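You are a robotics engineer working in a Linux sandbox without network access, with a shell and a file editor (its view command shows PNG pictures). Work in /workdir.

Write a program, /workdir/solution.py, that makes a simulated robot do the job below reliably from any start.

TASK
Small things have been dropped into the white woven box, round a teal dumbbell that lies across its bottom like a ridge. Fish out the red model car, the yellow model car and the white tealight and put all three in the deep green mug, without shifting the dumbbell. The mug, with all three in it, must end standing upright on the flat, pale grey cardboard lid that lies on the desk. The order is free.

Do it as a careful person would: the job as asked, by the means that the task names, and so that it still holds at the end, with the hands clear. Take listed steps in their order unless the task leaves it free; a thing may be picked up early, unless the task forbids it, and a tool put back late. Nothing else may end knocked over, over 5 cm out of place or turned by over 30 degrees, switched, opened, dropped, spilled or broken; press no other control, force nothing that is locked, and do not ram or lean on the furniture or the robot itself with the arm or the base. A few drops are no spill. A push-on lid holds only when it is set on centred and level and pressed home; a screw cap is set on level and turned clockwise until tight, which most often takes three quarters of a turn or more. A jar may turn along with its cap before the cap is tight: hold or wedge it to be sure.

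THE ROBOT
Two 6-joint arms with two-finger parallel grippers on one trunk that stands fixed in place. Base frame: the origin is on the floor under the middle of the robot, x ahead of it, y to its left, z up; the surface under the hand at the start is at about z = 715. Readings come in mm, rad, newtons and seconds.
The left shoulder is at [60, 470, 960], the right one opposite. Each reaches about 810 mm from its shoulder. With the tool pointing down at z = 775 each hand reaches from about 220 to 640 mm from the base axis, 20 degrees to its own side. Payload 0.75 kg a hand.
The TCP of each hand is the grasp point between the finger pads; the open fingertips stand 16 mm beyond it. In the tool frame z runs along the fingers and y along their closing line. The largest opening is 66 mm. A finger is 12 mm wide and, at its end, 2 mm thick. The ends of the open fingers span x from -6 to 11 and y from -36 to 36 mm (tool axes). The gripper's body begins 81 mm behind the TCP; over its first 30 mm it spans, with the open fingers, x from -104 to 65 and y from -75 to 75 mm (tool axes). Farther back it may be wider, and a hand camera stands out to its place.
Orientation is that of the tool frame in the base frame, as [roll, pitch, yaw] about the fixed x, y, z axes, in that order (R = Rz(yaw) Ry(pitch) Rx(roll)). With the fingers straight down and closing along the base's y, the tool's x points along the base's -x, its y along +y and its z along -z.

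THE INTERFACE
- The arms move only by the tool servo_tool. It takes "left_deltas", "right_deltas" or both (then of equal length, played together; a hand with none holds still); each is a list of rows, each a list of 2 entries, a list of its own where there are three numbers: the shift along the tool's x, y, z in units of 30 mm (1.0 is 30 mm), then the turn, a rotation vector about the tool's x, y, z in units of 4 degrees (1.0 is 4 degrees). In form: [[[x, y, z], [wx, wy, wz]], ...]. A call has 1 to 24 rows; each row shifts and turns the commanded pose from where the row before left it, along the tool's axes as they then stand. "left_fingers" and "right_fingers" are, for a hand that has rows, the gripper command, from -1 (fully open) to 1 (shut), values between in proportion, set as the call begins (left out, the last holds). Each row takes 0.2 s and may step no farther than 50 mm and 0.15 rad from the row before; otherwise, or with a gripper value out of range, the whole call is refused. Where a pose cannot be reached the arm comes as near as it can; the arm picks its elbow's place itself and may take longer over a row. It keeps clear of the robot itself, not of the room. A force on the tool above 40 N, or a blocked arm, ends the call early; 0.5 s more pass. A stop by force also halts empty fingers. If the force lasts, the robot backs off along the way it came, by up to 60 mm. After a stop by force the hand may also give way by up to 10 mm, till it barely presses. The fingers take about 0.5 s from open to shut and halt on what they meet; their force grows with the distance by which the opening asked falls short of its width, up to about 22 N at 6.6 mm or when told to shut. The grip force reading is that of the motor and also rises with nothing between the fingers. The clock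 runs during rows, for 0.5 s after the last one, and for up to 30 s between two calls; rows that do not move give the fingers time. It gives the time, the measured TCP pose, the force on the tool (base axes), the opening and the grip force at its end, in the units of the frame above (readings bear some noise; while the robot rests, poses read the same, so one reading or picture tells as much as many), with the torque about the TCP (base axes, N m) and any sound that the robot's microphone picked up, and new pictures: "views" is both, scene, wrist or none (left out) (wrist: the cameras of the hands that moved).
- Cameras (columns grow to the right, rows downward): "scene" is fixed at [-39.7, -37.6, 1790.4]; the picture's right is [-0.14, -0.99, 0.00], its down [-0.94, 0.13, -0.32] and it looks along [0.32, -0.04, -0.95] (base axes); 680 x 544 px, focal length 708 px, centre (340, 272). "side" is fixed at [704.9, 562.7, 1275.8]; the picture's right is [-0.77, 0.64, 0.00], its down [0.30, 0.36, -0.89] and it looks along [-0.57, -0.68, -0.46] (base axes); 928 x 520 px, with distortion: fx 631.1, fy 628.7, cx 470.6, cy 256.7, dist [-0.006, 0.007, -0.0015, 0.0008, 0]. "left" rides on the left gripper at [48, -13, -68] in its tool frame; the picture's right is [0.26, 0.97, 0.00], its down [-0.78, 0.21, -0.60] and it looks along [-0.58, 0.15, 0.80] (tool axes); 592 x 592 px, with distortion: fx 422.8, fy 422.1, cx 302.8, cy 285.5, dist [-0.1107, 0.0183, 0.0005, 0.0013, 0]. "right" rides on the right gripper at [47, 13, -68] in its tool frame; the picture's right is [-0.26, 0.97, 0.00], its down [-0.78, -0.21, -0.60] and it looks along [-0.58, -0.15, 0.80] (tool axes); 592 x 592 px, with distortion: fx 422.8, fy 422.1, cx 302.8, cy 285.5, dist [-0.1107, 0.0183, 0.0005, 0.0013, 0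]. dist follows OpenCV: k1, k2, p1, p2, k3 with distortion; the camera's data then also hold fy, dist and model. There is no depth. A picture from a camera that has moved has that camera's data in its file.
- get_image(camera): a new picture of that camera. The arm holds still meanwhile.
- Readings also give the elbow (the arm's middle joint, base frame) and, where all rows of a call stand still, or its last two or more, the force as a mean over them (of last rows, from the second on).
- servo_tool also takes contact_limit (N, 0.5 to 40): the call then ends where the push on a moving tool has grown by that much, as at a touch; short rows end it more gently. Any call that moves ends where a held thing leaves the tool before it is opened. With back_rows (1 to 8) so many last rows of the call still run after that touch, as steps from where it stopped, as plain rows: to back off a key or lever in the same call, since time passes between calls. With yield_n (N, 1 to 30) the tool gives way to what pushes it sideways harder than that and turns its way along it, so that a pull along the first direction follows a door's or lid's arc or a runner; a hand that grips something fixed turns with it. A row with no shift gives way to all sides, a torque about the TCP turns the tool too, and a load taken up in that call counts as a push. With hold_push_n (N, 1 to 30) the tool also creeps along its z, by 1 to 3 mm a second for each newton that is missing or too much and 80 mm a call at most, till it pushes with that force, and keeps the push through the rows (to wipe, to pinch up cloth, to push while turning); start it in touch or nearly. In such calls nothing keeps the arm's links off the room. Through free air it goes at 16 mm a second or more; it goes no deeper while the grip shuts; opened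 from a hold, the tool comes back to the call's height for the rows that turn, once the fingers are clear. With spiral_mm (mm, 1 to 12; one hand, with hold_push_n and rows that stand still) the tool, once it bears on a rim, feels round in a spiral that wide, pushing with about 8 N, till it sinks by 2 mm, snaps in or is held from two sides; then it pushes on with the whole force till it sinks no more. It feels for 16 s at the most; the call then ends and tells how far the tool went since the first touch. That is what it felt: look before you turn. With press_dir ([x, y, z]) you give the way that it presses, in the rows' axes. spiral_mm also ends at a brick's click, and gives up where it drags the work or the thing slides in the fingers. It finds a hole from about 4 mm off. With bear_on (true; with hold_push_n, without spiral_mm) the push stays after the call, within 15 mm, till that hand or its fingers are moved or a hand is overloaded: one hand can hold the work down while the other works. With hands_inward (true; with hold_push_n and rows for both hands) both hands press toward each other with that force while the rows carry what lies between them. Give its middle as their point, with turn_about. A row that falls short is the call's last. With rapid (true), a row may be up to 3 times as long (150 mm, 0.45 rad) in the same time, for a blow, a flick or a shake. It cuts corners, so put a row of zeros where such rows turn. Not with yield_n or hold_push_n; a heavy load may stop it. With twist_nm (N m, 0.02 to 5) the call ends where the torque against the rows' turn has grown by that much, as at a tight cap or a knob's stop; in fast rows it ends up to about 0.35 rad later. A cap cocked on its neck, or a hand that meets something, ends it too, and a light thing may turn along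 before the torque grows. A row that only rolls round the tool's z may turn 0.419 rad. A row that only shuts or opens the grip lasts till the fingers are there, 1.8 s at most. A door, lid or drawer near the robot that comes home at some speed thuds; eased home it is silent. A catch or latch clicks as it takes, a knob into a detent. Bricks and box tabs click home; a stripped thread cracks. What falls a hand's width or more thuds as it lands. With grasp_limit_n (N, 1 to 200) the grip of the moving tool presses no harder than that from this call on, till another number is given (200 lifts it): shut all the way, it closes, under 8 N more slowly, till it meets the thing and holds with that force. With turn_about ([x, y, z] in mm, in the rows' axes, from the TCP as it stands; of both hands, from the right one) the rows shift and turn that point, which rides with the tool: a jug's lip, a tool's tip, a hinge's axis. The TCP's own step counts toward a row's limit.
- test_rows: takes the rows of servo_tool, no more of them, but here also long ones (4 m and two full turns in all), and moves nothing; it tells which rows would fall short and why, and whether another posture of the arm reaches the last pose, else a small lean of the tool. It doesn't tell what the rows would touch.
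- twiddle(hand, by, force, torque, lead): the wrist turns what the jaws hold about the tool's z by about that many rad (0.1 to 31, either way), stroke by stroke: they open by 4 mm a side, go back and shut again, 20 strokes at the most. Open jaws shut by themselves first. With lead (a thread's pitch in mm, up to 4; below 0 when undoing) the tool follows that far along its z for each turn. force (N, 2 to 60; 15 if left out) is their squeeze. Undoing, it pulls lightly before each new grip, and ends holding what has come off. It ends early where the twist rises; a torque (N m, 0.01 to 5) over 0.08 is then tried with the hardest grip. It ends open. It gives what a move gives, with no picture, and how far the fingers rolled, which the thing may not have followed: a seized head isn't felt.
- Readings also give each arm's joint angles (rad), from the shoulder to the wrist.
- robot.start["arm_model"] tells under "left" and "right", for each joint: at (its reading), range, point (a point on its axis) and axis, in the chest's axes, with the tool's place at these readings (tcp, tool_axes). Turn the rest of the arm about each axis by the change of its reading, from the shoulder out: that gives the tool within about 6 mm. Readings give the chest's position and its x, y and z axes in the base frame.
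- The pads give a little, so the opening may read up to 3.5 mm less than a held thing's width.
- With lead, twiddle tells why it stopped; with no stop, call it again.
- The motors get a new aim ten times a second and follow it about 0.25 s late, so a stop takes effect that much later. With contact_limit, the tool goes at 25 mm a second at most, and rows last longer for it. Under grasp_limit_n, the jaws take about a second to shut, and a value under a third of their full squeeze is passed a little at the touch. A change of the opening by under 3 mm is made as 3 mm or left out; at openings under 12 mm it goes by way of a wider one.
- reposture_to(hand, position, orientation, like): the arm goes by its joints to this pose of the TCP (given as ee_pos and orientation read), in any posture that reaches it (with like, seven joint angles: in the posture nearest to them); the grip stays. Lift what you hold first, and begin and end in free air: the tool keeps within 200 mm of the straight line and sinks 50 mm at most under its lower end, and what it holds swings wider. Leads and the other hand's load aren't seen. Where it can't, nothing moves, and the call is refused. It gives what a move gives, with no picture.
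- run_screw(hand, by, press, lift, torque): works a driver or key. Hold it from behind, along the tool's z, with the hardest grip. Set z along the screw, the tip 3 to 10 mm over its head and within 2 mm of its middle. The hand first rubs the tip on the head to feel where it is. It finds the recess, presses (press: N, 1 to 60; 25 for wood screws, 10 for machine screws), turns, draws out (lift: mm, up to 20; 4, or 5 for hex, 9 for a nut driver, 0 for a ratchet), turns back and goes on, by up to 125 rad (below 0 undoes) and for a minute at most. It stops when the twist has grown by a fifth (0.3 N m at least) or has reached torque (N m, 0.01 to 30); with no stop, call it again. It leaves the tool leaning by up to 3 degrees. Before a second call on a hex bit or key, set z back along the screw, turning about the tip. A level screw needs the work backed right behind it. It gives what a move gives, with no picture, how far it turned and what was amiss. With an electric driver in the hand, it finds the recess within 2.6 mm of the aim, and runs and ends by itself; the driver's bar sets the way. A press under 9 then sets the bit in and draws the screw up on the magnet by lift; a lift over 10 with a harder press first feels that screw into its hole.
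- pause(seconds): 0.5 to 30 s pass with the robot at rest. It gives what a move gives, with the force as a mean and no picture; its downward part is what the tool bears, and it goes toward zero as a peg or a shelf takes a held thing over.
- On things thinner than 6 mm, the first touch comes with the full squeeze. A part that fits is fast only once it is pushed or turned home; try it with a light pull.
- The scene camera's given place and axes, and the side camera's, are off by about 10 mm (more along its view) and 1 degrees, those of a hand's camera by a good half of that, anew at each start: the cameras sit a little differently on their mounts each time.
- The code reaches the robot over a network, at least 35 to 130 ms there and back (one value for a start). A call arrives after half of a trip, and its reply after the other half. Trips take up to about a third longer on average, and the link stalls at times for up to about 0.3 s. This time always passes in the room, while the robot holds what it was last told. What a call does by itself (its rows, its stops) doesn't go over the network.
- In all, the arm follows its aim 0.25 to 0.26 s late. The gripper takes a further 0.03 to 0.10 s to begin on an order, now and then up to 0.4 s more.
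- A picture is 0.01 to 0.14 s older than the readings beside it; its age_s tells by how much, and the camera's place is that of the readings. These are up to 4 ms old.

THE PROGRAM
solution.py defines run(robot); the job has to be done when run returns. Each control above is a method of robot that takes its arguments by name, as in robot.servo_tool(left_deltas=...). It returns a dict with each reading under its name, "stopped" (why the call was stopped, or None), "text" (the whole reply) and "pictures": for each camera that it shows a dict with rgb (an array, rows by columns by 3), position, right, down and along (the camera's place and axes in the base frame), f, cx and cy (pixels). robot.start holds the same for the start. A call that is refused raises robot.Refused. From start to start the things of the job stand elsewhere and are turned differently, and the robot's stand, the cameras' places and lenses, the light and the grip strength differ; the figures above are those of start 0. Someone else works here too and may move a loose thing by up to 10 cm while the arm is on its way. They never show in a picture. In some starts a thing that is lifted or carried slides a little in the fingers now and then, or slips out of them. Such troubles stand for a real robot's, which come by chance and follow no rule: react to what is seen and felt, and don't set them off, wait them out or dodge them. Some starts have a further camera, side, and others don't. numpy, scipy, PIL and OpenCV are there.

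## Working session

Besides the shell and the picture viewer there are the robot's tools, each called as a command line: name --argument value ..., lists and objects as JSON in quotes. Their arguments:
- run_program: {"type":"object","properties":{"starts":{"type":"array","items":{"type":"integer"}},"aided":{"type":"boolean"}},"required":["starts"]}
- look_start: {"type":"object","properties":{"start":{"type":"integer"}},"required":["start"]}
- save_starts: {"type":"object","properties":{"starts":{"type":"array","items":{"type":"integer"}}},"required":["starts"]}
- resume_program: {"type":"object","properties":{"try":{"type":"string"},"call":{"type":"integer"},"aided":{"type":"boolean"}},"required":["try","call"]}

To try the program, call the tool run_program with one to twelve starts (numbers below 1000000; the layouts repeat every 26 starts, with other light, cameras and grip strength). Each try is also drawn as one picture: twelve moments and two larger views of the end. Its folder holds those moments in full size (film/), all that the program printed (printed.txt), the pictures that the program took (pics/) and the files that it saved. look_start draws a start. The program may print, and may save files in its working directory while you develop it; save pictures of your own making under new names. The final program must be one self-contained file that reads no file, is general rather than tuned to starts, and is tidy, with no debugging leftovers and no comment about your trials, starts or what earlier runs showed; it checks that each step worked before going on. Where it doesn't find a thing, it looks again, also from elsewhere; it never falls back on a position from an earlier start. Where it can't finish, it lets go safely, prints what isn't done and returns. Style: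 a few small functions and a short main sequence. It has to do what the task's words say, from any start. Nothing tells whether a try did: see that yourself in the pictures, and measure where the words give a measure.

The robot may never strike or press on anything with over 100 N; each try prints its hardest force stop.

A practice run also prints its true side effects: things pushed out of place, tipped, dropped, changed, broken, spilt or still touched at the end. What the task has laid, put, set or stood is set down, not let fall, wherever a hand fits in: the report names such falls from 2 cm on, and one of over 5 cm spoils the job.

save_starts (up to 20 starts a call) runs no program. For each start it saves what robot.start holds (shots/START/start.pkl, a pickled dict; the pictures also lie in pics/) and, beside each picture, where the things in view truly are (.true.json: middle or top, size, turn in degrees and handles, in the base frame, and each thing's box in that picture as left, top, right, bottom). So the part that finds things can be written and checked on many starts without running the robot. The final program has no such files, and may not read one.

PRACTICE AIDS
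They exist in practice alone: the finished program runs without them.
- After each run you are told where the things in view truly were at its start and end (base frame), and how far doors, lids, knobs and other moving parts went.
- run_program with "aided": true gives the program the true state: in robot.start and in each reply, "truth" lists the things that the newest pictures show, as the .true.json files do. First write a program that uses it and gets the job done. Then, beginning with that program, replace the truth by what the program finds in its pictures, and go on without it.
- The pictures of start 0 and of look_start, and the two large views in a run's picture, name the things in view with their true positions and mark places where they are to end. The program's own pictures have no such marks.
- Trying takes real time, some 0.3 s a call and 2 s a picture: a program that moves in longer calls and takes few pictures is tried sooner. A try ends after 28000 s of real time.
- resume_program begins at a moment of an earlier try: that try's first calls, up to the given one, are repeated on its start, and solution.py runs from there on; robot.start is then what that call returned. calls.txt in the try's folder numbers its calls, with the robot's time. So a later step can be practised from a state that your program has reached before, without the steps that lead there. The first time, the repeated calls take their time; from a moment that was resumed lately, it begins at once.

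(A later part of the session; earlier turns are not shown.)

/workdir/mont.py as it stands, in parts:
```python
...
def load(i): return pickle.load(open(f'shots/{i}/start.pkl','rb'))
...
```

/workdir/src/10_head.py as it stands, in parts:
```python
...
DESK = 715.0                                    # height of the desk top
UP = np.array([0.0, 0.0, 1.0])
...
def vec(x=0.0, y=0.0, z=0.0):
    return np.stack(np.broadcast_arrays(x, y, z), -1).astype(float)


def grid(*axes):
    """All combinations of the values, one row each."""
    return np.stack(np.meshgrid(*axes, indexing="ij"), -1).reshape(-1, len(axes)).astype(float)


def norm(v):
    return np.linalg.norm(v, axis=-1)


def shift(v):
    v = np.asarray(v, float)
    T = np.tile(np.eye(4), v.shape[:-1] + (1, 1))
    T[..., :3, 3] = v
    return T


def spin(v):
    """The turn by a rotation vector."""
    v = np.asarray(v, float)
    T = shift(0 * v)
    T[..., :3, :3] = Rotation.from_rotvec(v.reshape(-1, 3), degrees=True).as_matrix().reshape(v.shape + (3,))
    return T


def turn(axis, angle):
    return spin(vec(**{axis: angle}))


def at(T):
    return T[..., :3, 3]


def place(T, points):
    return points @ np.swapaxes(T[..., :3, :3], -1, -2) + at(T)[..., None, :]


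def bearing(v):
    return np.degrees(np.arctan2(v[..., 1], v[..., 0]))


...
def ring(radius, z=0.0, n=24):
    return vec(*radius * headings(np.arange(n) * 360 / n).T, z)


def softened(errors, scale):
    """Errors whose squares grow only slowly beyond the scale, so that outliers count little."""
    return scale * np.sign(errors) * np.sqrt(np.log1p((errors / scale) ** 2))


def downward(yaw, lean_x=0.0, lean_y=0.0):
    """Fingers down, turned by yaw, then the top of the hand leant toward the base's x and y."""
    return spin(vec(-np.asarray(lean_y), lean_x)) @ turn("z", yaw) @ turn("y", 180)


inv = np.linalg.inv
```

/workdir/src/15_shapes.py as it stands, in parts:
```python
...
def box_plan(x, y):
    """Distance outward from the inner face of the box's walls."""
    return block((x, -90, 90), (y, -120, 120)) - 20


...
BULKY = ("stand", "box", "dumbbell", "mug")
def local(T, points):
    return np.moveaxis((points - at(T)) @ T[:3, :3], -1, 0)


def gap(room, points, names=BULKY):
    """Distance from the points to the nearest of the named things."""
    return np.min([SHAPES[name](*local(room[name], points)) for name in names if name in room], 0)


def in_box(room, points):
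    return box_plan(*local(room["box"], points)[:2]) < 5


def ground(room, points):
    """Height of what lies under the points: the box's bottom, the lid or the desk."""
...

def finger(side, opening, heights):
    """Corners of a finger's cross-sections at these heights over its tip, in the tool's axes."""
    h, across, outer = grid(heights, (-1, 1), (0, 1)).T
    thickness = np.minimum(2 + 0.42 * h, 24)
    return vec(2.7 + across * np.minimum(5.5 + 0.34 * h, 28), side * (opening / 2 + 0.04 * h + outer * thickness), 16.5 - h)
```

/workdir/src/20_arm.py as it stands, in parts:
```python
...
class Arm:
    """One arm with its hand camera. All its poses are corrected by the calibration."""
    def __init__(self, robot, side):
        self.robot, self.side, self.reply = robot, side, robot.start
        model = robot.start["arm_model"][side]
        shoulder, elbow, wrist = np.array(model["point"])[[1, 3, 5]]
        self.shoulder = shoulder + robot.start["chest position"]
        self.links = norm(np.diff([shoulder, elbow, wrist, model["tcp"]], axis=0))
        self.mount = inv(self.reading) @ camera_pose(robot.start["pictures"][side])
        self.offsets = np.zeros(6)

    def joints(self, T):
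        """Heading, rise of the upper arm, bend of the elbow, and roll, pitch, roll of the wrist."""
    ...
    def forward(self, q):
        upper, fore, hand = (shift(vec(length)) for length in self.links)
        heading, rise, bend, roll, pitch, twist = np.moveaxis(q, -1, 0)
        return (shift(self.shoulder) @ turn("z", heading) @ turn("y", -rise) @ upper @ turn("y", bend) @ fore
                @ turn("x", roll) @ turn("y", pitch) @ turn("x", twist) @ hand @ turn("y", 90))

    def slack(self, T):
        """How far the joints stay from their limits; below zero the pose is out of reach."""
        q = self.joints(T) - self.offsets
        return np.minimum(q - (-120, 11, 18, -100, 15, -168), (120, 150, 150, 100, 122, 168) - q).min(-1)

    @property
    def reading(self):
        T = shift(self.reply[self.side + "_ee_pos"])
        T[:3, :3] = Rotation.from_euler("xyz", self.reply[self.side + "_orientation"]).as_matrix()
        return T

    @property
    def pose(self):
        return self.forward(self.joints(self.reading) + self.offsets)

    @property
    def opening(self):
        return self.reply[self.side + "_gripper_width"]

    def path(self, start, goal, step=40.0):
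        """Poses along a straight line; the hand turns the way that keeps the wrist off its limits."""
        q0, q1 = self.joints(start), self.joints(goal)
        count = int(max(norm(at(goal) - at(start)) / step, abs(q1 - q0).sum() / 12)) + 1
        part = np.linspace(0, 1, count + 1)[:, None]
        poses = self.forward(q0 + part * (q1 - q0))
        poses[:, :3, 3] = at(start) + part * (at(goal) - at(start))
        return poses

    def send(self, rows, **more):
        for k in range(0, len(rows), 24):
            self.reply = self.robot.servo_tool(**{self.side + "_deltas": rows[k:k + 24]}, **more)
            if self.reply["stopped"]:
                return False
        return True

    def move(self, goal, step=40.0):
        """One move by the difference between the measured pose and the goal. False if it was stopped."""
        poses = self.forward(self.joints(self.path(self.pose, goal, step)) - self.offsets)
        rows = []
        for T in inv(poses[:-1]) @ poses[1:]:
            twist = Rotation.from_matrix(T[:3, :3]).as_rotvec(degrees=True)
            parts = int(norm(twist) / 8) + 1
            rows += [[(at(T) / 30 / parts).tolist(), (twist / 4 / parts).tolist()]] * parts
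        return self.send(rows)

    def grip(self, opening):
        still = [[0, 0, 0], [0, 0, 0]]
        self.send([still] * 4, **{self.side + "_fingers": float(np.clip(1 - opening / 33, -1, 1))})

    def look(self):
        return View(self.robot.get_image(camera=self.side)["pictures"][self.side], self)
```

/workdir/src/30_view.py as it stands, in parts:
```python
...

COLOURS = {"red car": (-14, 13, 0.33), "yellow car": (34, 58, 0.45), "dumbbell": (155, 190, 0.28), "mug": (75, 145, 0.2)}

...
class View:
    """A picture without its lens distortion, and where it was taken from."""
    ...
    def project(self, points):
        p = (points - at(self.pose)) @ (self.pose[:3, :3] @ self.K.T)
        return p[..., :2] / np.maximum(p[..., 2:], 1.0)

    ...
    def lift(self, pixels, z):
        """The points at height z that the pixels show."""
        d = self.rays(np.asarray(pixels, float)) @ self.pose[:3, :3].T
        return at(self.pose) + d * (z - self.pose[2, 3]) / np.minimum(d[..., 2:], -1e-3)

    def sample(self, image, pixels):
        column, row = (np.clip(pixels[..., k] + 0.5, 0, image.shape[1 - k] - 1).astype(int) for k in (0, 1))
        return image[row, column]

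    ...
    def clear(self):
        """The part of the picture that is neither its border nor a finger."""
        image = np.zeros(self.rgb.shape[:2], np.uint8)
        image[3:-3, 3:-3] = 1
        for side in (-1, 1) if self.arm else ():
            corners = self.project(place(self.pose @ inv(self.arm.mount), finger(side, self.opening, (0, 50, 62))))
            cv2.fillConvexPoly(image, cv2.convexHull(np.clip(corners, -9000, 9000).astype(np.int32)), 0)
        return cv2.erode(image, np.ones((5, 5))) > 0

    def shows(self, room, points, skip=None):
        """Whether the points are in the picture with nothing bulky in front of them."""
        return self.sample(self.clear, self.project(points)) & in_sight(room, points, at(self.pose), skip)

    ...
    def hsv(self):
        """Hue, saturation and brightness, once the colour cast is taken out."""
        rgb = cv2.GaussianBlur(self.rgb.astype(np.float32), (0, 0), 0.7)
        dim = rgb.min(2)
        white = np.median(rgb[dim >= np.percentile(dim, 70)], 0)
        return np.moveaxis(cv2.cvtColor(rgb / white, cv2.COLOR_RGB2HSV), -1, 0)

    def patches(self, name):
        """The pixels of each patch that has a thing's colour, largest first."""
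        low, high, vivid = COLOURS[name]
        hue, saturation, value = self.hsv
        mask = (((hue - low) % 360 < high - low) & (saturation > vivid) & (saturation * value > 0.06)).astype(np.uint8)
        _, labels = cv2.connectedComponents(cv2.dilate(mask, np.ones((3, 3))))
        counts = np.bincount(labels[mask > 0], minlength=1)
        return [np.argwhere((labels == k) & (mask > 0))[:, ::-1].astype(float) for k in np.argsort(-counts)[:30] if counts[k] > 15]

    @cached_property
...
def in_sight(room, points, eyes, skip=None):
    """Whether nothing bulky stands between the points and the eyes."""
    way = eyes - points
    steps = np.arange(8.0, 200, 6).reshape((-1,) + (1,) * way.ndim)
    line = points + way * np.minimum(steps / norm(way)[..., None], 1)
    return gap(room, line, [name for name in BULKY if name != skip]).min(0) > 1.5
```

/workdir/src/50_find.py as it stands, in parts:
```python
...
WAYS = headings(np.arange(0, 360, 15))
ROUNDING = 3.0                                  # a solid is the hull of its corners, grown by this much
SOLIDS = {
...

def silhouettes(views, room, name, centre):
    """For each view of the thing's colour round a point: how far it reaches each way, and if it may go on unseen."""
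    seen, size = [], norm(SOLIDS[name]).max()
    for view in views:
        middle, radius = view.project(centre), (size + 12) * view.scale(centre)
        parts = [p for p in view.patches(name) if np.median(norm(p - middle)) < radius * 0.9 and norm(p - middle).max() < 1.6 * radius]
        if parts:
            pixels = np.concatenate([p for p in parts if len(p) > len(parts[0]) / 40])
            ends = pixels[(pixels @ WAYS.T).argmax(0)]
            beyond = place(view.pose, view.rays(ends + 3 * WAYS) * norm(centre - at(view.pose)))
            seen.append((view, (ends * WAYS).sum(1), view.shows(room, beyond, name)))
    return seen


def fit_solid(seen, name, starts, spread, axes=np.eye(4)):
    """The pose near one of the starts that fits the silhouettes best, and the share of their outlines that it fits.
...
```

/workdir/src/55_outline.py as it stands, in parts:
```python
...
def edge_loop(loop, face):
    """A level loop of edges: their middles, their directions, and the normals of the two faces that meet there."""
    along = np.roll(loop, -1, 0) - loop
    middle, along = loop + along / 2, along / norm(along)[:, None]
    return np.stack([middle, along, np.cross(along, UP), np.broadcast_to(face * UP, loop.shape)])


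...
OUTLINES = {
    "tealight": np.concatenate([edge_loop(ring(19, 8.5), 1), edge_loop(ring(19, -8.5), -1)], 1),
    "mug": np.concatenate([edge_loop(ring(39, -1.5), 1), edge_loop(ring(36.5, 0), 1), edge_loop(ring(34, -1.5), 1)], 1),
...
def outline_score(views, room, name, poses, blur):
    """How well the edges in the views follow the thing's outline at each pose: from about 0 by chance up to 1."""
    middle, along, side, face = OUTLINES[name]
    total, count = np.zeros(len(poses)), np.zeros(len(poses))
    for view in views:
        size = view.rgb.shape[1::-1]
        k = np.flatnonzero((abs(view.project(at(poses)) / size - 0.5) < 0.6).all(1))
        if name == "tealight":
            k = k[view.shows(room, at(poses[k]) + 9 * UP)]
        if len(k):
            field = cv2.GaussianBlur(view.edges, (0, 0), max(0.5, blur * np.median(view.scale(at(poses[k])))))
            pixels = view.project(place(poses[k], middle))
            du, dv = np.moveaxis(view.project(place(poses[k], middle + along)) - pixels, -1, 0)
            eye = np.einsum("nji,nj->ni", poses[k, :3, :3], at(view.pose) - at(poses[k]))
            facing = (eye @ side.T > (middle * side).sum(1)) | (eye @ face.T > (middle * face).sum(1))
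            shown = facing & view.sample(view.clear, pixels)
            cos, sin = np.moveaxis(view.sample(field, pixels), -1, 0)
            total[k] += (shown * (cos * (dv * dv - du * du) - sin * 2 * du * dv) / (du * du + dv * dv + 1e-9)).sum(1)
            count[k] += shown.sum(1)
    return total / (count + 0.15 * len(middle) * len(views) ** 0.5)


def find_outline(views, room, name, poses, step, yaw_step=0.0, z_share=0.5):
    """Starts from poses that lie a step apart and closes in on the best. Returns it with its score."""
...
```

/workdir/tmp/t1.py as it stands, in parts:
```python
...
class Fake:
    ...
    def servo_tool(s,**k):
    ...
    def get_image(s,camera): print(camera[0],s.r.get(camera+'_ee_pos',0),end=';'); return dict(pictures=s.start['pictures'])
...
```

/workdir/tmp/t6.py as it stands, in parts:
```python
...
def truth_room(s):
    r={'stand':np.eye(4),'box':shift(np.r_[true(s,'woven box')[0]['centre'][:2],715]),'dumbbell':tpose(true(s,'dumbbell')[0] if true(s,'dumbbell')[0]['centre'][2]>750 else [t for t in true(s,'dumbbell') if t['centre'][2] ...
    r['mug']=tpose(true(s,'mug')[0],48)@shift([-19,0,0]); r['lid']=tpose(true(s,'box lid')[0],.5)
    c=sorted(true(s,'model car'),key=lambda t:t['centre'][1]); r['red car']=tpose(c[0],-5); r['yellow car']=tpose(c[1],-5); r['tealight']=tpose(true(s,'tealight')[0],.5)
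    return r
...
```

View /workdir/tmp/m.png

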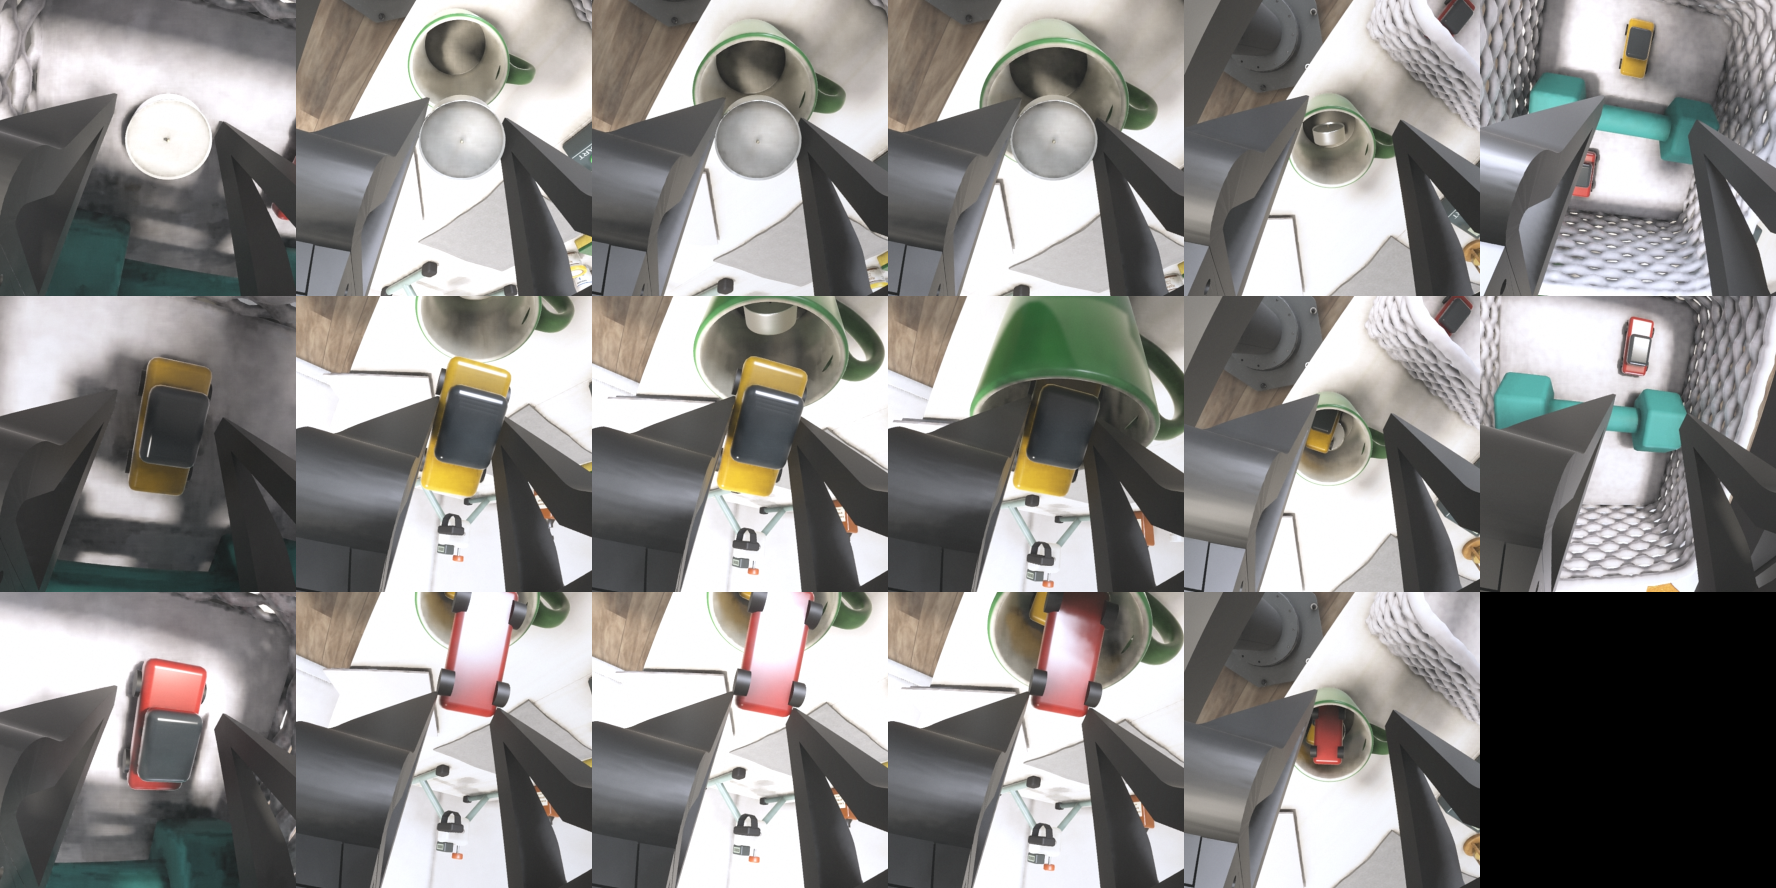

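```bash
cd /workdir
python - <<'EOF'
import re
s=open('src/20_arm.py').read()
a=s.index('    def send(self')
s=s[:a]+'''    @property
    def lag(self):
        """How far the hand stands from where it was sent: friction, its load, or something in the way."""
        return at(self.sent) - at(self.reading)

    def play(self, rows, **more):
        for k in range(0, len(rows), 24):
            self.reply = self.robot.servo_tool(**{self.side + "_deltas": rows[k:k + 24]}, **more)
            if self.reply["stopped"]:
                self.sent = self.reading
                return False
        return True

    def move(self, goal, step=40.0, slack=12.0):
        """One move to the goal that allows for the present lag, up to slack. False if it was stopped."""
        poses = self.forward(self.joints(self.path(self.pose, goal, step)) - self.offsets)
        poses[:, :3, :3] = self.sent[:3, :3] @ self.reading[:3, :3].T @ poses[:, :3, :3]
        poses[:, :3, 3] += self.lag * min(1, slack / (norm(self.lag) + 1e-9))
        poses[0], rows = self.sent, []
        for a, b in zip(poses, poses[1:]):
            twist = Rotation.from_matrix(a[:3, :3].T @ b[:3, :3]).as_rotvec(degrees=True)
            parts = int(max(norm(twist) / 8, norm(at(b) - at(a)) / 48)) + 1
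            for k in range(parts):
                rows.append([((at(b) - at(a)) @ (a @ spin(twist * k / parts))[:3, :3] / 30 / parts).tolist(), (twist / 4 / parts).tolist()])
        self.sent = poses[-1]
        return self.play(rows)

    def reach(self, goal, step=40.0, within=1.3, slack=16.0):
        """Moves, and makes up for what the soft joints fall short. False if stopped or held up."""
        for _ in range(5):
            if not self.move(goal, step, slack):
                return False
            miss = norm(at(goal) - at(self.pose))
            if miss < within:
                break
        return miss < within + 3

    def travel(self, goal):
        """Rises clear of everything on the desk and goes to a pose up there, with the other arm out of the way."""
        if not self.other.parked:
            self.other.park()
        self.parked = False
        return self.rise() and self.move(goal)

    def rise(self):
        pose = self.pose
        return pose[2, 3] > HOVER - 15 or self.reach(lifted(pose), 25, within=8)

    def park(self):
        self.rise()
        self.parked = self.move(shift([300, self.shoulder[1], 1000]) @ downward(0))

    def grip(self, opening):
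        self.play([[[0, 0, 0], [0, 0, 0]]] * 5, **{self.side + "_fingers": float(np.clip(1 - opening / 33, -1, 1))})

    def look(self):
        return View(self.robot.get_image(camera=self.side)["pictures"][self.side], self)


def lifted(pose):
    return shift(vec(z=np.maximum(HOVER - pose[..., 2, 3], 0))) @ pose
'''
s=s.replace("        self.offsets = np.zeros(6)\n","        self.offsets, self.sent, self.parked, self.other = np.zeros(6), self.reading, False, None\n")
s=s.replace("def slack(self, T)","def spare(self, T)")
open('src/20_arm.py','w').write(s)
s=open('src/10_head.py').read()
s=s.replace("UP = np","HOVER = 910.0                                   # from this height on, a hand and its load clear the box\nUP = np")
open('src/10_head.py','w').write(s)
s=open('src/50_find.py').read()
a=s.index('ROUNDING ='); b=s.index('def silhouettes')
s=s[:a]+'''ROUNDING = 4.3                                  # a solid is the hull of its corners, grown by this much
CAR_BODY = grid((-26.3, 26.3), (-9.4, 9.4), (-0.5, 0.5))
SOLIDS = {"red car": CAR_BODY, "yellow car": CAR_BODY,
          "dumbbell": np.concatenate([place(turn("x", 90) @ turn("y", 90), ring(31.5, x, 6)) for x in (-88, 88)])}
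CAR_RESTS = np.array([shift(10 * UP), shift(16 * UP), shift(15.5 * UP) @ turn("x", 90), shift(31 * UP) @ turn("y", 90)])


'''+s[b:]
s+='''

def colour_spots(views, name, z, sizes):
    """The places at height z of the patches of a thing's colour whose radius lies within sizes."""
    spots = []
    for view in views:
        for pixels in view.patches(name):
            points = view.lift(pixels, z)
            centre = points.mean(0)
            if sizes[0] < norm(points - centre).max() < sizes[1] and 180 < centre[0] < 720 and abs(centre[1]) < 650:
                spots += [centre] * all(norm(centre - spot) > 25 for spot in spots)
    return spots


def cabin_up(views, pose):
    """The body looks alike either way up; the dark cabin tells which way it is."""
    poses = np.array([pose, pose @ turn("x", 180)])
    roofs = place(poses, grid((-12, -6, 0, 6, 12), (-6, 0, 6), (15,)))
    value = sum(view.sample(view.hsv[2] * (1 + view.hsv[1]), view.project(roofs)).mean(1) for view in views)
    return poses[np.argmin(value)]


def find_car(views, room, name, spot, radius):
    best, least = None, 0.5
    for centre in colour_spots(views, name, DESK + 22, (10, 65)):
        seen = silhouettes(views, room, name, centre) if norm((centre - spot)[:2]) < radius else []
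        if len(seen) > 1:
            starts = shift(vec(*centre[:2], ground(room, centre))) @ turn("z", np.arange(0, 180, 30))[:, None] @ CAR_RESTS
            pose, share = fit_solid(seen, name, starts.reshape(-1, 4, 4), (40, 40, 5, 4, 4, 40))
            share *= len(seen) / max(len(seen), sum(view.shows(room, at(pose) + 10 * UP) for view in views))
            if share > least:
                best, least = cabin_up([view for view, _, _ in seen], pose), share
    return best


def find_box(dumbbell, points):
    """Fits the walls to the matched points round the dumbbell."""
    points = points[(norm((points - at(dumbbell))[:, :2]) < 260) & (abs(points[:, 2] - DESK - 85) < 45)]

    def pose(x):
        return shift(vec(*(at(dumbbell)[:2] + x[:2]), DESK)) @ turn("z", bearing(dumbbell[:3, 0]) + x[2])

    def errors(x):
        return np.concatenate([softened(box_plan(*local(pose(x), points)[:2]) - 3, 3), x / (2, 2, 1)])

    fits = [least_squares(errors, start) for start in grid((-15, 0, 15), (-40, 0, 40), (0,))]
    return pose(min(fits, key=lambda fit: fit.cost).x)
'''
open('src/50_find.py','w').write(s)
s=open('src/55_outline.py').read()
s=s.replace('edge_loop(ring(19, 8.5), 1), edge_loop(ring(19, -8.5), -1)','edge_loop(ring(18.6, 7.5), 1), edge_loop(ring(18.6, -7.5), -1)')
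s=s.replace('''            count[k] += shown.sum(1)
''','''            if name == "tealight":              # its faces are blank
                inner = view.sample(norm(field), view.project(place(poses[k], middle * (0.55, 0.55, 1))))
                total[k] -= 0.7 * (inner * shown * (eye @ face.T > 0)).sum(1)
            count[k] += shown.sum(1)
''')
s+='''

def spread_round(spot, radius, step):
    """Places on the desk round a spot."""
    offsets = np.arange(-radius, radius + 0.1, step)
    points = vec(*spot[:2]) + grid(offsets, offsets, (0,))
    return points[(norm((points - spot)[:, :2]) <= radius) & (points[:, 0] > 190) & (points[:, 0] < 680)]


def find_tealight(views, room, name, spot, radius):
    """Looks for it lying flat, then for it standing on its edge."""
    points = spread_round(spot, radius, 3)
    points = points + vec(z=ground(room, points))
    points = points[gap(room, points + 9 * UP) > 14]
    for rests, yaw_step in ((shift(8.5 * UP)[None], 0), (shift(19 * UP) @ turn("z", np.arange(0, 180, 20)) @ turn("x", 90), 20)):
        if len(points):
            pose, score = find_outline(views, room, name, (shift(points)[:, None] @ rests).reshape(-1, 4, 4), 3, yaw_step)
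            if score > 0.27:
                return pose


def find_mug(views, room, name, spot, radius):
    """Its pose is the middle of the rim, with x toward the handle."""
    points = spread_round(spot, radius, 3)
    pose, score = find_outline(views, room, name, shift(points + vec(z=ground(room, points) + 95)), 3)
    poses = pose @ turn("z", np.arange(0, 360, 4))
    handles = place(poses, vec((48, 56, 64, 69, 70), 0, (-17, -17, -22, -32, -45)))
    green, shown = 0, 3
    for view in views:
        visible = view.shows({**room, name: pose @ turn("z", 180)}, handles)
        green, shown = green + (view.sample(view.mask(name), view.project(handles)) & visible).sum(1), shown + visible.sum(1)
    if score > 0.4:
        return poses[np.argmax(green / shown + np.roll(green / shown, 1) + np.roll(green / shown, -1))]


def find_lid(views, room, name, spot, radius):
    """Its pose is the middle of its top."""
    points = spread_round(spot, radius, 8) + (DESK + 13) * UP
    poses = shift(points[~in_box(room, points)])[:, None] @ turn("z", np.arange(0, 180, 6))
    pose, score = find_outline(views, room, name, poses.reshape(-1, 4, 4), 8, 6, 0.2)
    if score > 0.35:
        return pose


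FINDERS = {"red car": find_car, "yellow car": find_car, "tealight": find_tealight, "mug": find_mug, "lid": find_lid}
'''
open('src/55_outline.py','w').write(s)
s=open('src/30_view.py').read()
s=s.replace('''    def patches(self, name):
        """The pixels of each patch that has a thing's colour, largest first."""
        low, high, vivid = COLOURS[name]
        hue, saturation, value = self.hsv
        mask = (((hue - low) % 360 < high - low) & (saturation > vivid) & (saturation * value > 0.06)).astype(np.uint8)
        _, labels = cv2.connectedComponents(cv2.dilate(mask, np.ones((3, 3))))
        counts = np.bincount(labels[mask > 0], minlength=1)
        return [np.argwhere((labels == k) & (mask > 0))[:, ::-1].astype(float) for k in np.argsort(-counts)[:30] if counts[k] > 15]
''','''    def mask(self, name):
        low, high, vivid = COLOURS[name]
        hue, saturation, value = self.hsv
        return ((hue - low) % 360 < high - low) & (saturation > vivid) & (saturation * value > 0.05)

    def patches(self, name):
        """The pixels of each patch that has a thing's colour, largest first."""
        mask = self.mask(name)
        labels = cv2.connectedComponents(cv2.dilate(mask.astype(np.uint8), np.ones((3, 3))))[1][mask]
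        pixels, counts = np.argwhere(mask)[:, ::-1].astype(float), np.bincount(labels)
        return [pixels[labels == k] for k in np.argsort(-counts)[:30] if counts[k] > 15]
''').replace('(-14, 13, 0.33)','(-14, 13, 0.3)').replace('(34, 58, 0.45)','(34, 58, 0.4)')
open('src/30_view.py','w').write(s)
EOF
cat > src/60_plan.py <<'EOF'


# ---------------------------------------------------------------- planning

LOOSE = ("tealight", "red car", "yellow car")
HULLS = {"tealight": np.concatenate([ring(19, -8.5, 12), ring(19, 8.5, 12)])}
HULLS["red car"] = HULLS["yellow car"] = np.concatenate(
    [grid((-30, 30), (-13, 13), (-5, 5)), grid((-18, 18), (-11, 11), (15,)), grid((-24, -19, 19, 24), (-15.5, 15.5), (-8,))])


def optimise(cost, low, high, count=2500):
    """Random search that closes in on the cheapest of the parameter rows. Returns it with its cost."""
    random, low, high = np.random.default_rng(1), np.array(low, float), np.array(high, float)
    x = random.uniform(low, high, (count, len(low)))
    for k in range(7):
        costs = cost(x)
        best = x[np.argsort(costs)[:24 >> k // 2]]
        x = np.clip(best[random.integers(len(best), size=500)] + random.normal(size=(500, len(low))) * (high - low) * 0.12 * 0.6 ** k, low, high)
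        x[:len(best)] = best
    return best[0], costs.min()


def crowding(distance, comfort):
    """A cost of 1 at the comfortable distance that grows steeply below it, to 30 at a touch."""
    t = 3.4 * (1 - distance / comfort)
    return np.exp(np.minimum(t, 3.4)) * (1 + np.maximum(t - 3.4, 0))


def hand_points(arm, poses, opening):
    """Points on the fingers, and points on the gripper's body and its cameras."""
    heights = (0, 6, 13, 22, 33, 46, 62, 80)
    fingers = np.concatenate([finger(side, 0, heights) for side in (-1, 1)])
    fingers = np.concatenate([fingers, (fingers + np.roll(fingers.reshape(-1, 4, 3), 2, 1).reshape(-1, 3))[::1] / 2])
    fingers = np.unique(fingers.round(3), axis=0)
    fingers = fingers + vec(y=np.sign(fingers[:, 1] + 0) * np.asarray(opening, float)[..., None] / 2)
    body = np.concatenate([grid((-26, 29), np.linspace(-76, 76, 9), (-80,)), grid((-26, 29), (-76, 76), (-95, -110)),
                           grid((-108, -80, -55), (-26, 0, 26), (-90, -115)), grid((46, 68), (-12, 12), (-65, -80)) + (0, arm.mount[1, 3], 0)])
    return place(poses, fingers), place(poses, body)


def strain(arm, *poses):
    """The cost of poses near or beyond the arm's limits."""
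    return crowding(np.min([arm.spare(pose) for pose in poses], 0) + 1, 4)


def slope(v):
    return np.degrees(np.arcsin(np.clip(abs(v[..., 2]), 0, 1)))


def aimed(arm, target, turned, distance):
    """The pose with this turn from which the camera sees the target over the fingertips."""
    sight = (turned @ arm.mount @ shift(vec(0, -0.3, 0.95) * np.asarray(distance)[..., None]))
    return lifted(shift(target - at(sight)) @ turned)


def plan_look(arm, room, target, radius, earlier=()):
    """A steep view of what lies round the target, from another side than the earlier views."""
    def poses(x):
        return aimed(arm, target, downward(*x[:, :3].T), x[:, 3])

    def cost(x):
        P = poses(x)
        eyes = at(P @ arm.mount)
        way = (eyes - target) / norm(eyes - target)[:, None]
        hidden = ~in_sight(room, target + ring(radius, 0, 5), eyes[:, None])
        alike = sum(np.exp(-(norm(way - (at(v.pose) - target) / norm(at(v.pose) - target)) / 0.3) ** 2) for v in earlier)
        return (strain(arm, P) + 4 * hidden.mean(1) + ((90 - slope(way)) / 30) ** 2 + 4 * alike + ((norm(eyes - target) - 220 - radius) / 120) ** 2
                + norm(arm.joints(P) - arm.joints(arm.pose)) / 150 + 2 * (norm(x[:, 1:3]) / 32) ** 8)

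    return poses(optimise(cost, (-180, -32, -32, 200), (180, 32, 32, 480), 800)[0][None])[0]


def plan_grasp(arm, room, name):
    """The pose and opening with which the fingers come straight down round the thing, clear of all else."""
    thing, others = room[name], [other for other in LOOSE if other != name]

    def poses(x):
        turned = downward(*x[:, :3].T)
        return shift(at(thing)) @ turned @ shift(-vec(2.7, x[:, 3], 16.5 - x[:, 4]))

    def cost(x):
        P = poses(x)
        fingers, body = hand_points(arm, P, x[:, 5])
        closing, across = P[:, :3, 1] @ thing[:3, :3], P[:, :3, 0] @ thing[:3, :3]
        if name == "tealight":
            askew, pitch = np.minimum(slope(closing), 90 - slope(closing)), ((90 - slope(P[:, :3, 2])) / 18) ** 2
        else:
            askew = np.degrees(np.arccos(np.minimum(abs(closing[:, 1:]).max(1), 1)))
            pitch = ((np.degrees(np.arccos(np.minimum(abs(across[:, 0]), 1))) - 21) / 10) ** 2
        tips = (fingers[..., 2] - ground(room, fingers)).min(1)
        return (crowding(gap(room, fingers, BULKY).min(1), 8) + crowding(gap(room, body, BULKY).min(1), 13)
                + crowding(gap(room, fingers, others + ["stand"]).min(1), 4) + crowding(gap(room, fingers, [name]).min(1), 4.5)
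                + crowding(tips + 0.5, 1.5) + 0.5 * np.maximum(9 - x[:, 4], 0) + (askew / 9) ** 2 + (x[:, 3] / 5) ** 2 + pitch
                + strain(arm, P, lifted(P)) + (norm(x[:, 1:3]) / 40) ** 8 + abs(arm.joints(P)[:, 5]) / 200)

    x, least = optimise(cost, (-180, -42, -42, -7, 1, 30), (180, 42, 42, 7, 14, 62), 5000)
    return poses(x[None])[0], x[5], least


def plan_release(arm, room, name, held, opening):
    """The pose in which the thing, held at `held` in the tool's axes, fits down into the mug and may be let go."""
    rim = at(room["mug"])

    def poses(x):
        turned = downward(*x[:, :3].T)
        return shift(rim + x[:, 3:] - at(turned @ held)) @ turned

    def cost(x):
        P = poses(x)
        fingers, body = hand_points(arm, P, opening)
        hull = place(P @ held, HULLS[name]) - rim
        radius, low = norm(hull[..., :2]), hull[..., 2].min(1)
        upright = (90 - slope((P @ held)[:, :3, 2])) / 15 if name == "tealight" else np.maximum(65 - slope((P @ held)[:, :3, 0]), 0) / 12
        return (crowding(34 - (radius - 0.35 * np.maximum(hull[..., 2], 0)).max(1), 6) + crowding(gap(room, fingers, ["mug"]).min(1), 6)
                + crowding(gap(room, np.concatenate([fingers, body], 1), ["box", "stand"]).min(1), 18) + crowding(gap(room, body, ["mug"]).min(1), 14)
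                + (np.maximum(low + 25, 0) / 12) ** 2 + (np.maximum(-25 - low, 0) / 3) ** 2 + np.minimum(upright, 3) ** 2 + (norm(x[:, 3:5]) / 8) ** 2
                + strain(arm, P, lifted(P)) + (norm(x[:, 1:3]) / 44) ** 8 + abs(arm.joints(P)[:, 5]) / 200)

    x, least = optimise(cost, (-180, -45, -45, -10, -10, -12), (180, 45, 45, 10, 10, 45))
    return poses(x[None])[0], least


def plan_pinch(arm, room, goal, tried):
    """The pose that takes the mug's wall from above, away from its handle, its contents and the places tried before."""
    def poses(x):
        side = np.where(x[:, 1] > 0, 90, -90)
        return room["mug"] @ turn("z", x[:, 0]) @ shift(vec(36.5 + x[:, 3], 0, 2 - 12 * np.cos(np.radians(x[:, 2])))) @ downward(side) @ turn("y", x[:, 2]) @ shift(vec(-2.7))

    def cost(x):
        P = poses(x)
        there = shift(goal - at(room["mug"])) @ P
        fingers, body = hand_points(arm, P, 28)
        hand = np.concatenate([fingers, body], 1)
        return (crowding(gap(room, fingers, ["mug"]).min(1), 6) + crowding(gap(room, hand, ["box", "stand"]).min(1), 20)
                + crowding(gap(room, fingers, LOOSE + ("stand",)).min(1) + 3, 7) + ((abs(x[:, 0]) - 110) / 50) ** 4 + (x[:, 2] / 15) ** 2
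                + sum(8 * np.exp(-(norm(at(P) - at(T)) / 25) ** 2) for T in tried) + strain(arm, P, lifted(P), there, lifted(there))
                + abs(arm.joints(P)[:, 5]) / 200)

    return poses(optimise(cost, (-180, -1, -25, 0), (180, 1, 25, 5), 1000)[0][None])[0]
EOF
python - <<'EOF'
s=open('/workdir/src/60_plan.py').read()
a=s.index('    heights = (0, 6'); b=s.index('    body = np.conc')
s=s[:a]+'''    fingers = np.concatenate([FINGER * (1, side, 1) + vec(y=side * np.asarray(opening)[..., None] / 2) for side in (-1, 1)], -2)
'''+s[b:]
s=s.replace("HULLS = {","FINGER = finger((0, 6, 13, 22, 33, 46, 62, 80))\nHULLS = {")
open('/workdir/src/60_plan.py','w').write(s)
s=open('/workdir/src/15_shapes.py').read()
a=s.index('def finger')
s=s[:a]+'''def finger(heights):
    """Points round the +y finger at these heights over its tip, in the tool's axes, with the gripper shut."""
    h, across, outer = grid(heights, (-1, 0, 1), (0, 1)).T
    return vec(2.7 + across * np.minimum(5.5 + 0.34 * h, 28), 0.04 * h + outer * np.minimum(2 + 0.42 * h, 24), 16.5 - h)
'''
open('/workdir/src/15_shapes.py','w').write(s)
s=open('/workdir/src/30_view.py').read()
s=s.replace("finger(side, self.opening, (0, 50, 62))","(finger((0, 50, 62)) + (0, self.opening / 2, 0)) * (1, side, 1)")
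open('/workdir/src/30_view.py','w').write(s)
EOF
cat > tmp/t10.py <<'EOF'
import sys; sys.path.insert(0,'.'); sys.path.insert(0,'tmp')
from t6 import *
from mont import load
def desc(P):
    z=P[:3,2]; return 'yaw %4.0f lean %4.0f %4.0f z %.0f'%(bearing(-P[:3,0]),*np.degrees(np.arctan2(-z[:2],-z[2])),P[2,3])
if __name__=='__main__':
  for s in map(int,sys.argv[1:]):
    rb=types.SimpleNamespace(start=load(s)); L,R=Arm(rb,'left'),Arm(rb,'right'); room=truth_room(s)
    print(s,'mug dist %.0f'%norm((at(room['mug'])-L.shoulder)[:2]))
    for name in LOOSE:
        t=time.time(); P,w,c=plan_grasp(L,room,name); held=inv(P)@room.pop(name); t1=time.time()
        Q,c2=plan_release(L,room,name,held,45 if name=='tealight' else 37); T=Q@held
        print('  ',name[:3],desc(P),'w %.0f c %.1f'%(w,c),at(held),'%.1fs'%(t1-t),'|',desc(Q),'c %.1f'%c2,at(T)-at(room['mug']),'tilt %.0f'%(90-slope(T[:3,2])),'%.1fs'%(time.time()-t1))
    P=plan_pinch(R,room,at(room['lid'])+[0,0,95],[]); print('   pinch',desc(P),at(inv(room['mug'])@P))
EOF
python tmp/t10.py 0 10 15 20 25
```

```text
0 mug dist 640
   tea yaw   91 lean   -9   11 z 746 w 58 c 8.4 [ 2.7 -1.8 15.5] 0.6s | yaw  146 lean  -13   15 z 827 c 3.7 [ 0.3 -0.4  2.8] tilt 15 0.2s
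   red yaw   90 lean   10   16 z 746 w 52 c 7.0 [ 2.7  2.6 14.5] 0.5s | yaw  -73 lean  -10   38 z 830 c 1.9 [ 1.  -2.   7.1] tilt 55 0.1s
   yel yaw  -90 lean   -1  -17 z 742 w 62 c 2.3 [ 2.7  0.  10.6] 0.4s | yaw  -73 lean  -13   38 z 829 c 1.7 [ 1.3 -1.4  9.3] tilt 56 0.1s
   pinch yaw   70 lean   -0   -0 z 800 [ -2.5  36.5 -10. ]
10 mug dist 677
   tea yaw   90 lean   -9   11 z 745 w 55 c 8.5 [ 2.7 -1.6 15.2] 0.5s | yaw   91 lean  -12   24 z 828 c 5.6 [2.7 1.6 6. ] tilt 13 0.2s
   red yaw   90 lean   10   16 z 746 w 53 c 7.1 [ 2.7  3.3 14.6] 0.5s | yaw  -68 lean  -17   39 z 830 c 1.4 [ 2.3 -2.3  7.3] tilt 58 0.2s
   yel yaw  -90 lean    0  -17 z 742 w 53 c 2.6 [2.7 3.6 9.9] 0.4s | yaw  -62 lean  -15   40 z 829 c 1.4 [ 1.7 -1.6  9.3] tilt 58 0.2s
   pinch yaw   57 lean    0    0 z 800 [-24.1 -27.5 -10. ]
15 mug dist 536
   tea yaw  104 lean  -12   10 z 746 w 53 c 8.5 [ 2.7 -0.1 15.5] 0.5s | yaw  -60 lean    7   -1 z 824 c 2.0 [-1.6 -0.6 -1.5] tilt 9 0.2s
   red yaw   90 lean   11   18 z 746 w 52 c 6.9 [ 2.7  1.7 14.8] 0.4s | yaw   39 lean  -32  -27 z 831 c 1.9 [0.6 1.3 8.1] tilt 58 0.2s
   yel yaw  -90 lean    0  -17 z 743 w 58 c 2.8 [ 2.7  1.1 11.5] 0.4s | yaw   42 lean  -34  -29 z 829 c 2.0 [1.7 1.4 8.6] tilt 58 0.1s
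   pinch yaw   48 lean    0    0 z 800 [-10.9  35.  -10. ]
20 mug dist 666
   tea yaw   93 lean  -10   11 z 746 w 56 c 8.5 [ 2.7 -1.  15.5] 0.4s | yaw   92 lean  -14   20 z 828 c 5.1 [ 0.9 -0.   4.6] tilt 10 0.2s
   red yaw   90 lean   10   17 z 745 w 50 c 7.0 [ 2.7  2.6 14.6] 0.5s | yaw   -5 lean  -42    6 z 833 c 2.4 [ 1.8 -0.4 10.5] tilt 60 0.1s
   yel yaw  -90 lean    1  -17 z 743 w 60 c 2.7 [ 2.7  1.4 11.2] 0.4s | yaw  -17 lean  -42    8 z 834 c 3.3 [ 0.5 -4.4 13.6] tilt 59 0.2s
   pinch yaw  -11 lean    0   -0 z 800 [  3.7 -36.4 -10. ]
25 mug dist 679
   tea yaw   90 lean   -9   12 z 746 w 57 c 8.5 [ 2.7 -2.6 15.5] 0.5s | yaw   93 lean   -7   28 z 827 c 5.0 [ 3.1 -2.4  4.9] tilt 17 0.2s
   red yaw   90 lean   10   17 z 746 w 53 c 7.1 [ 2.7  2.9 15.1] 0.4s | yaw  -30 lean  -38   19 z 834 c 2.4 [ 2.1 -1.4 10.5] tilt 58 0.1s
   yel yaw  -90 lean   -0  -17 z 742 w 52 c 2.7 [ 2.7  3.2 10.5] 0.4s | yaw  -32 lean  -39   19 z 832 c 2.7 [ 1.7 -0.4 12.5] tilt 58 0.1s
   pinch yaw   75 lean   -0   -0 z 800 [ -2.  -36.5 -10. ]
```

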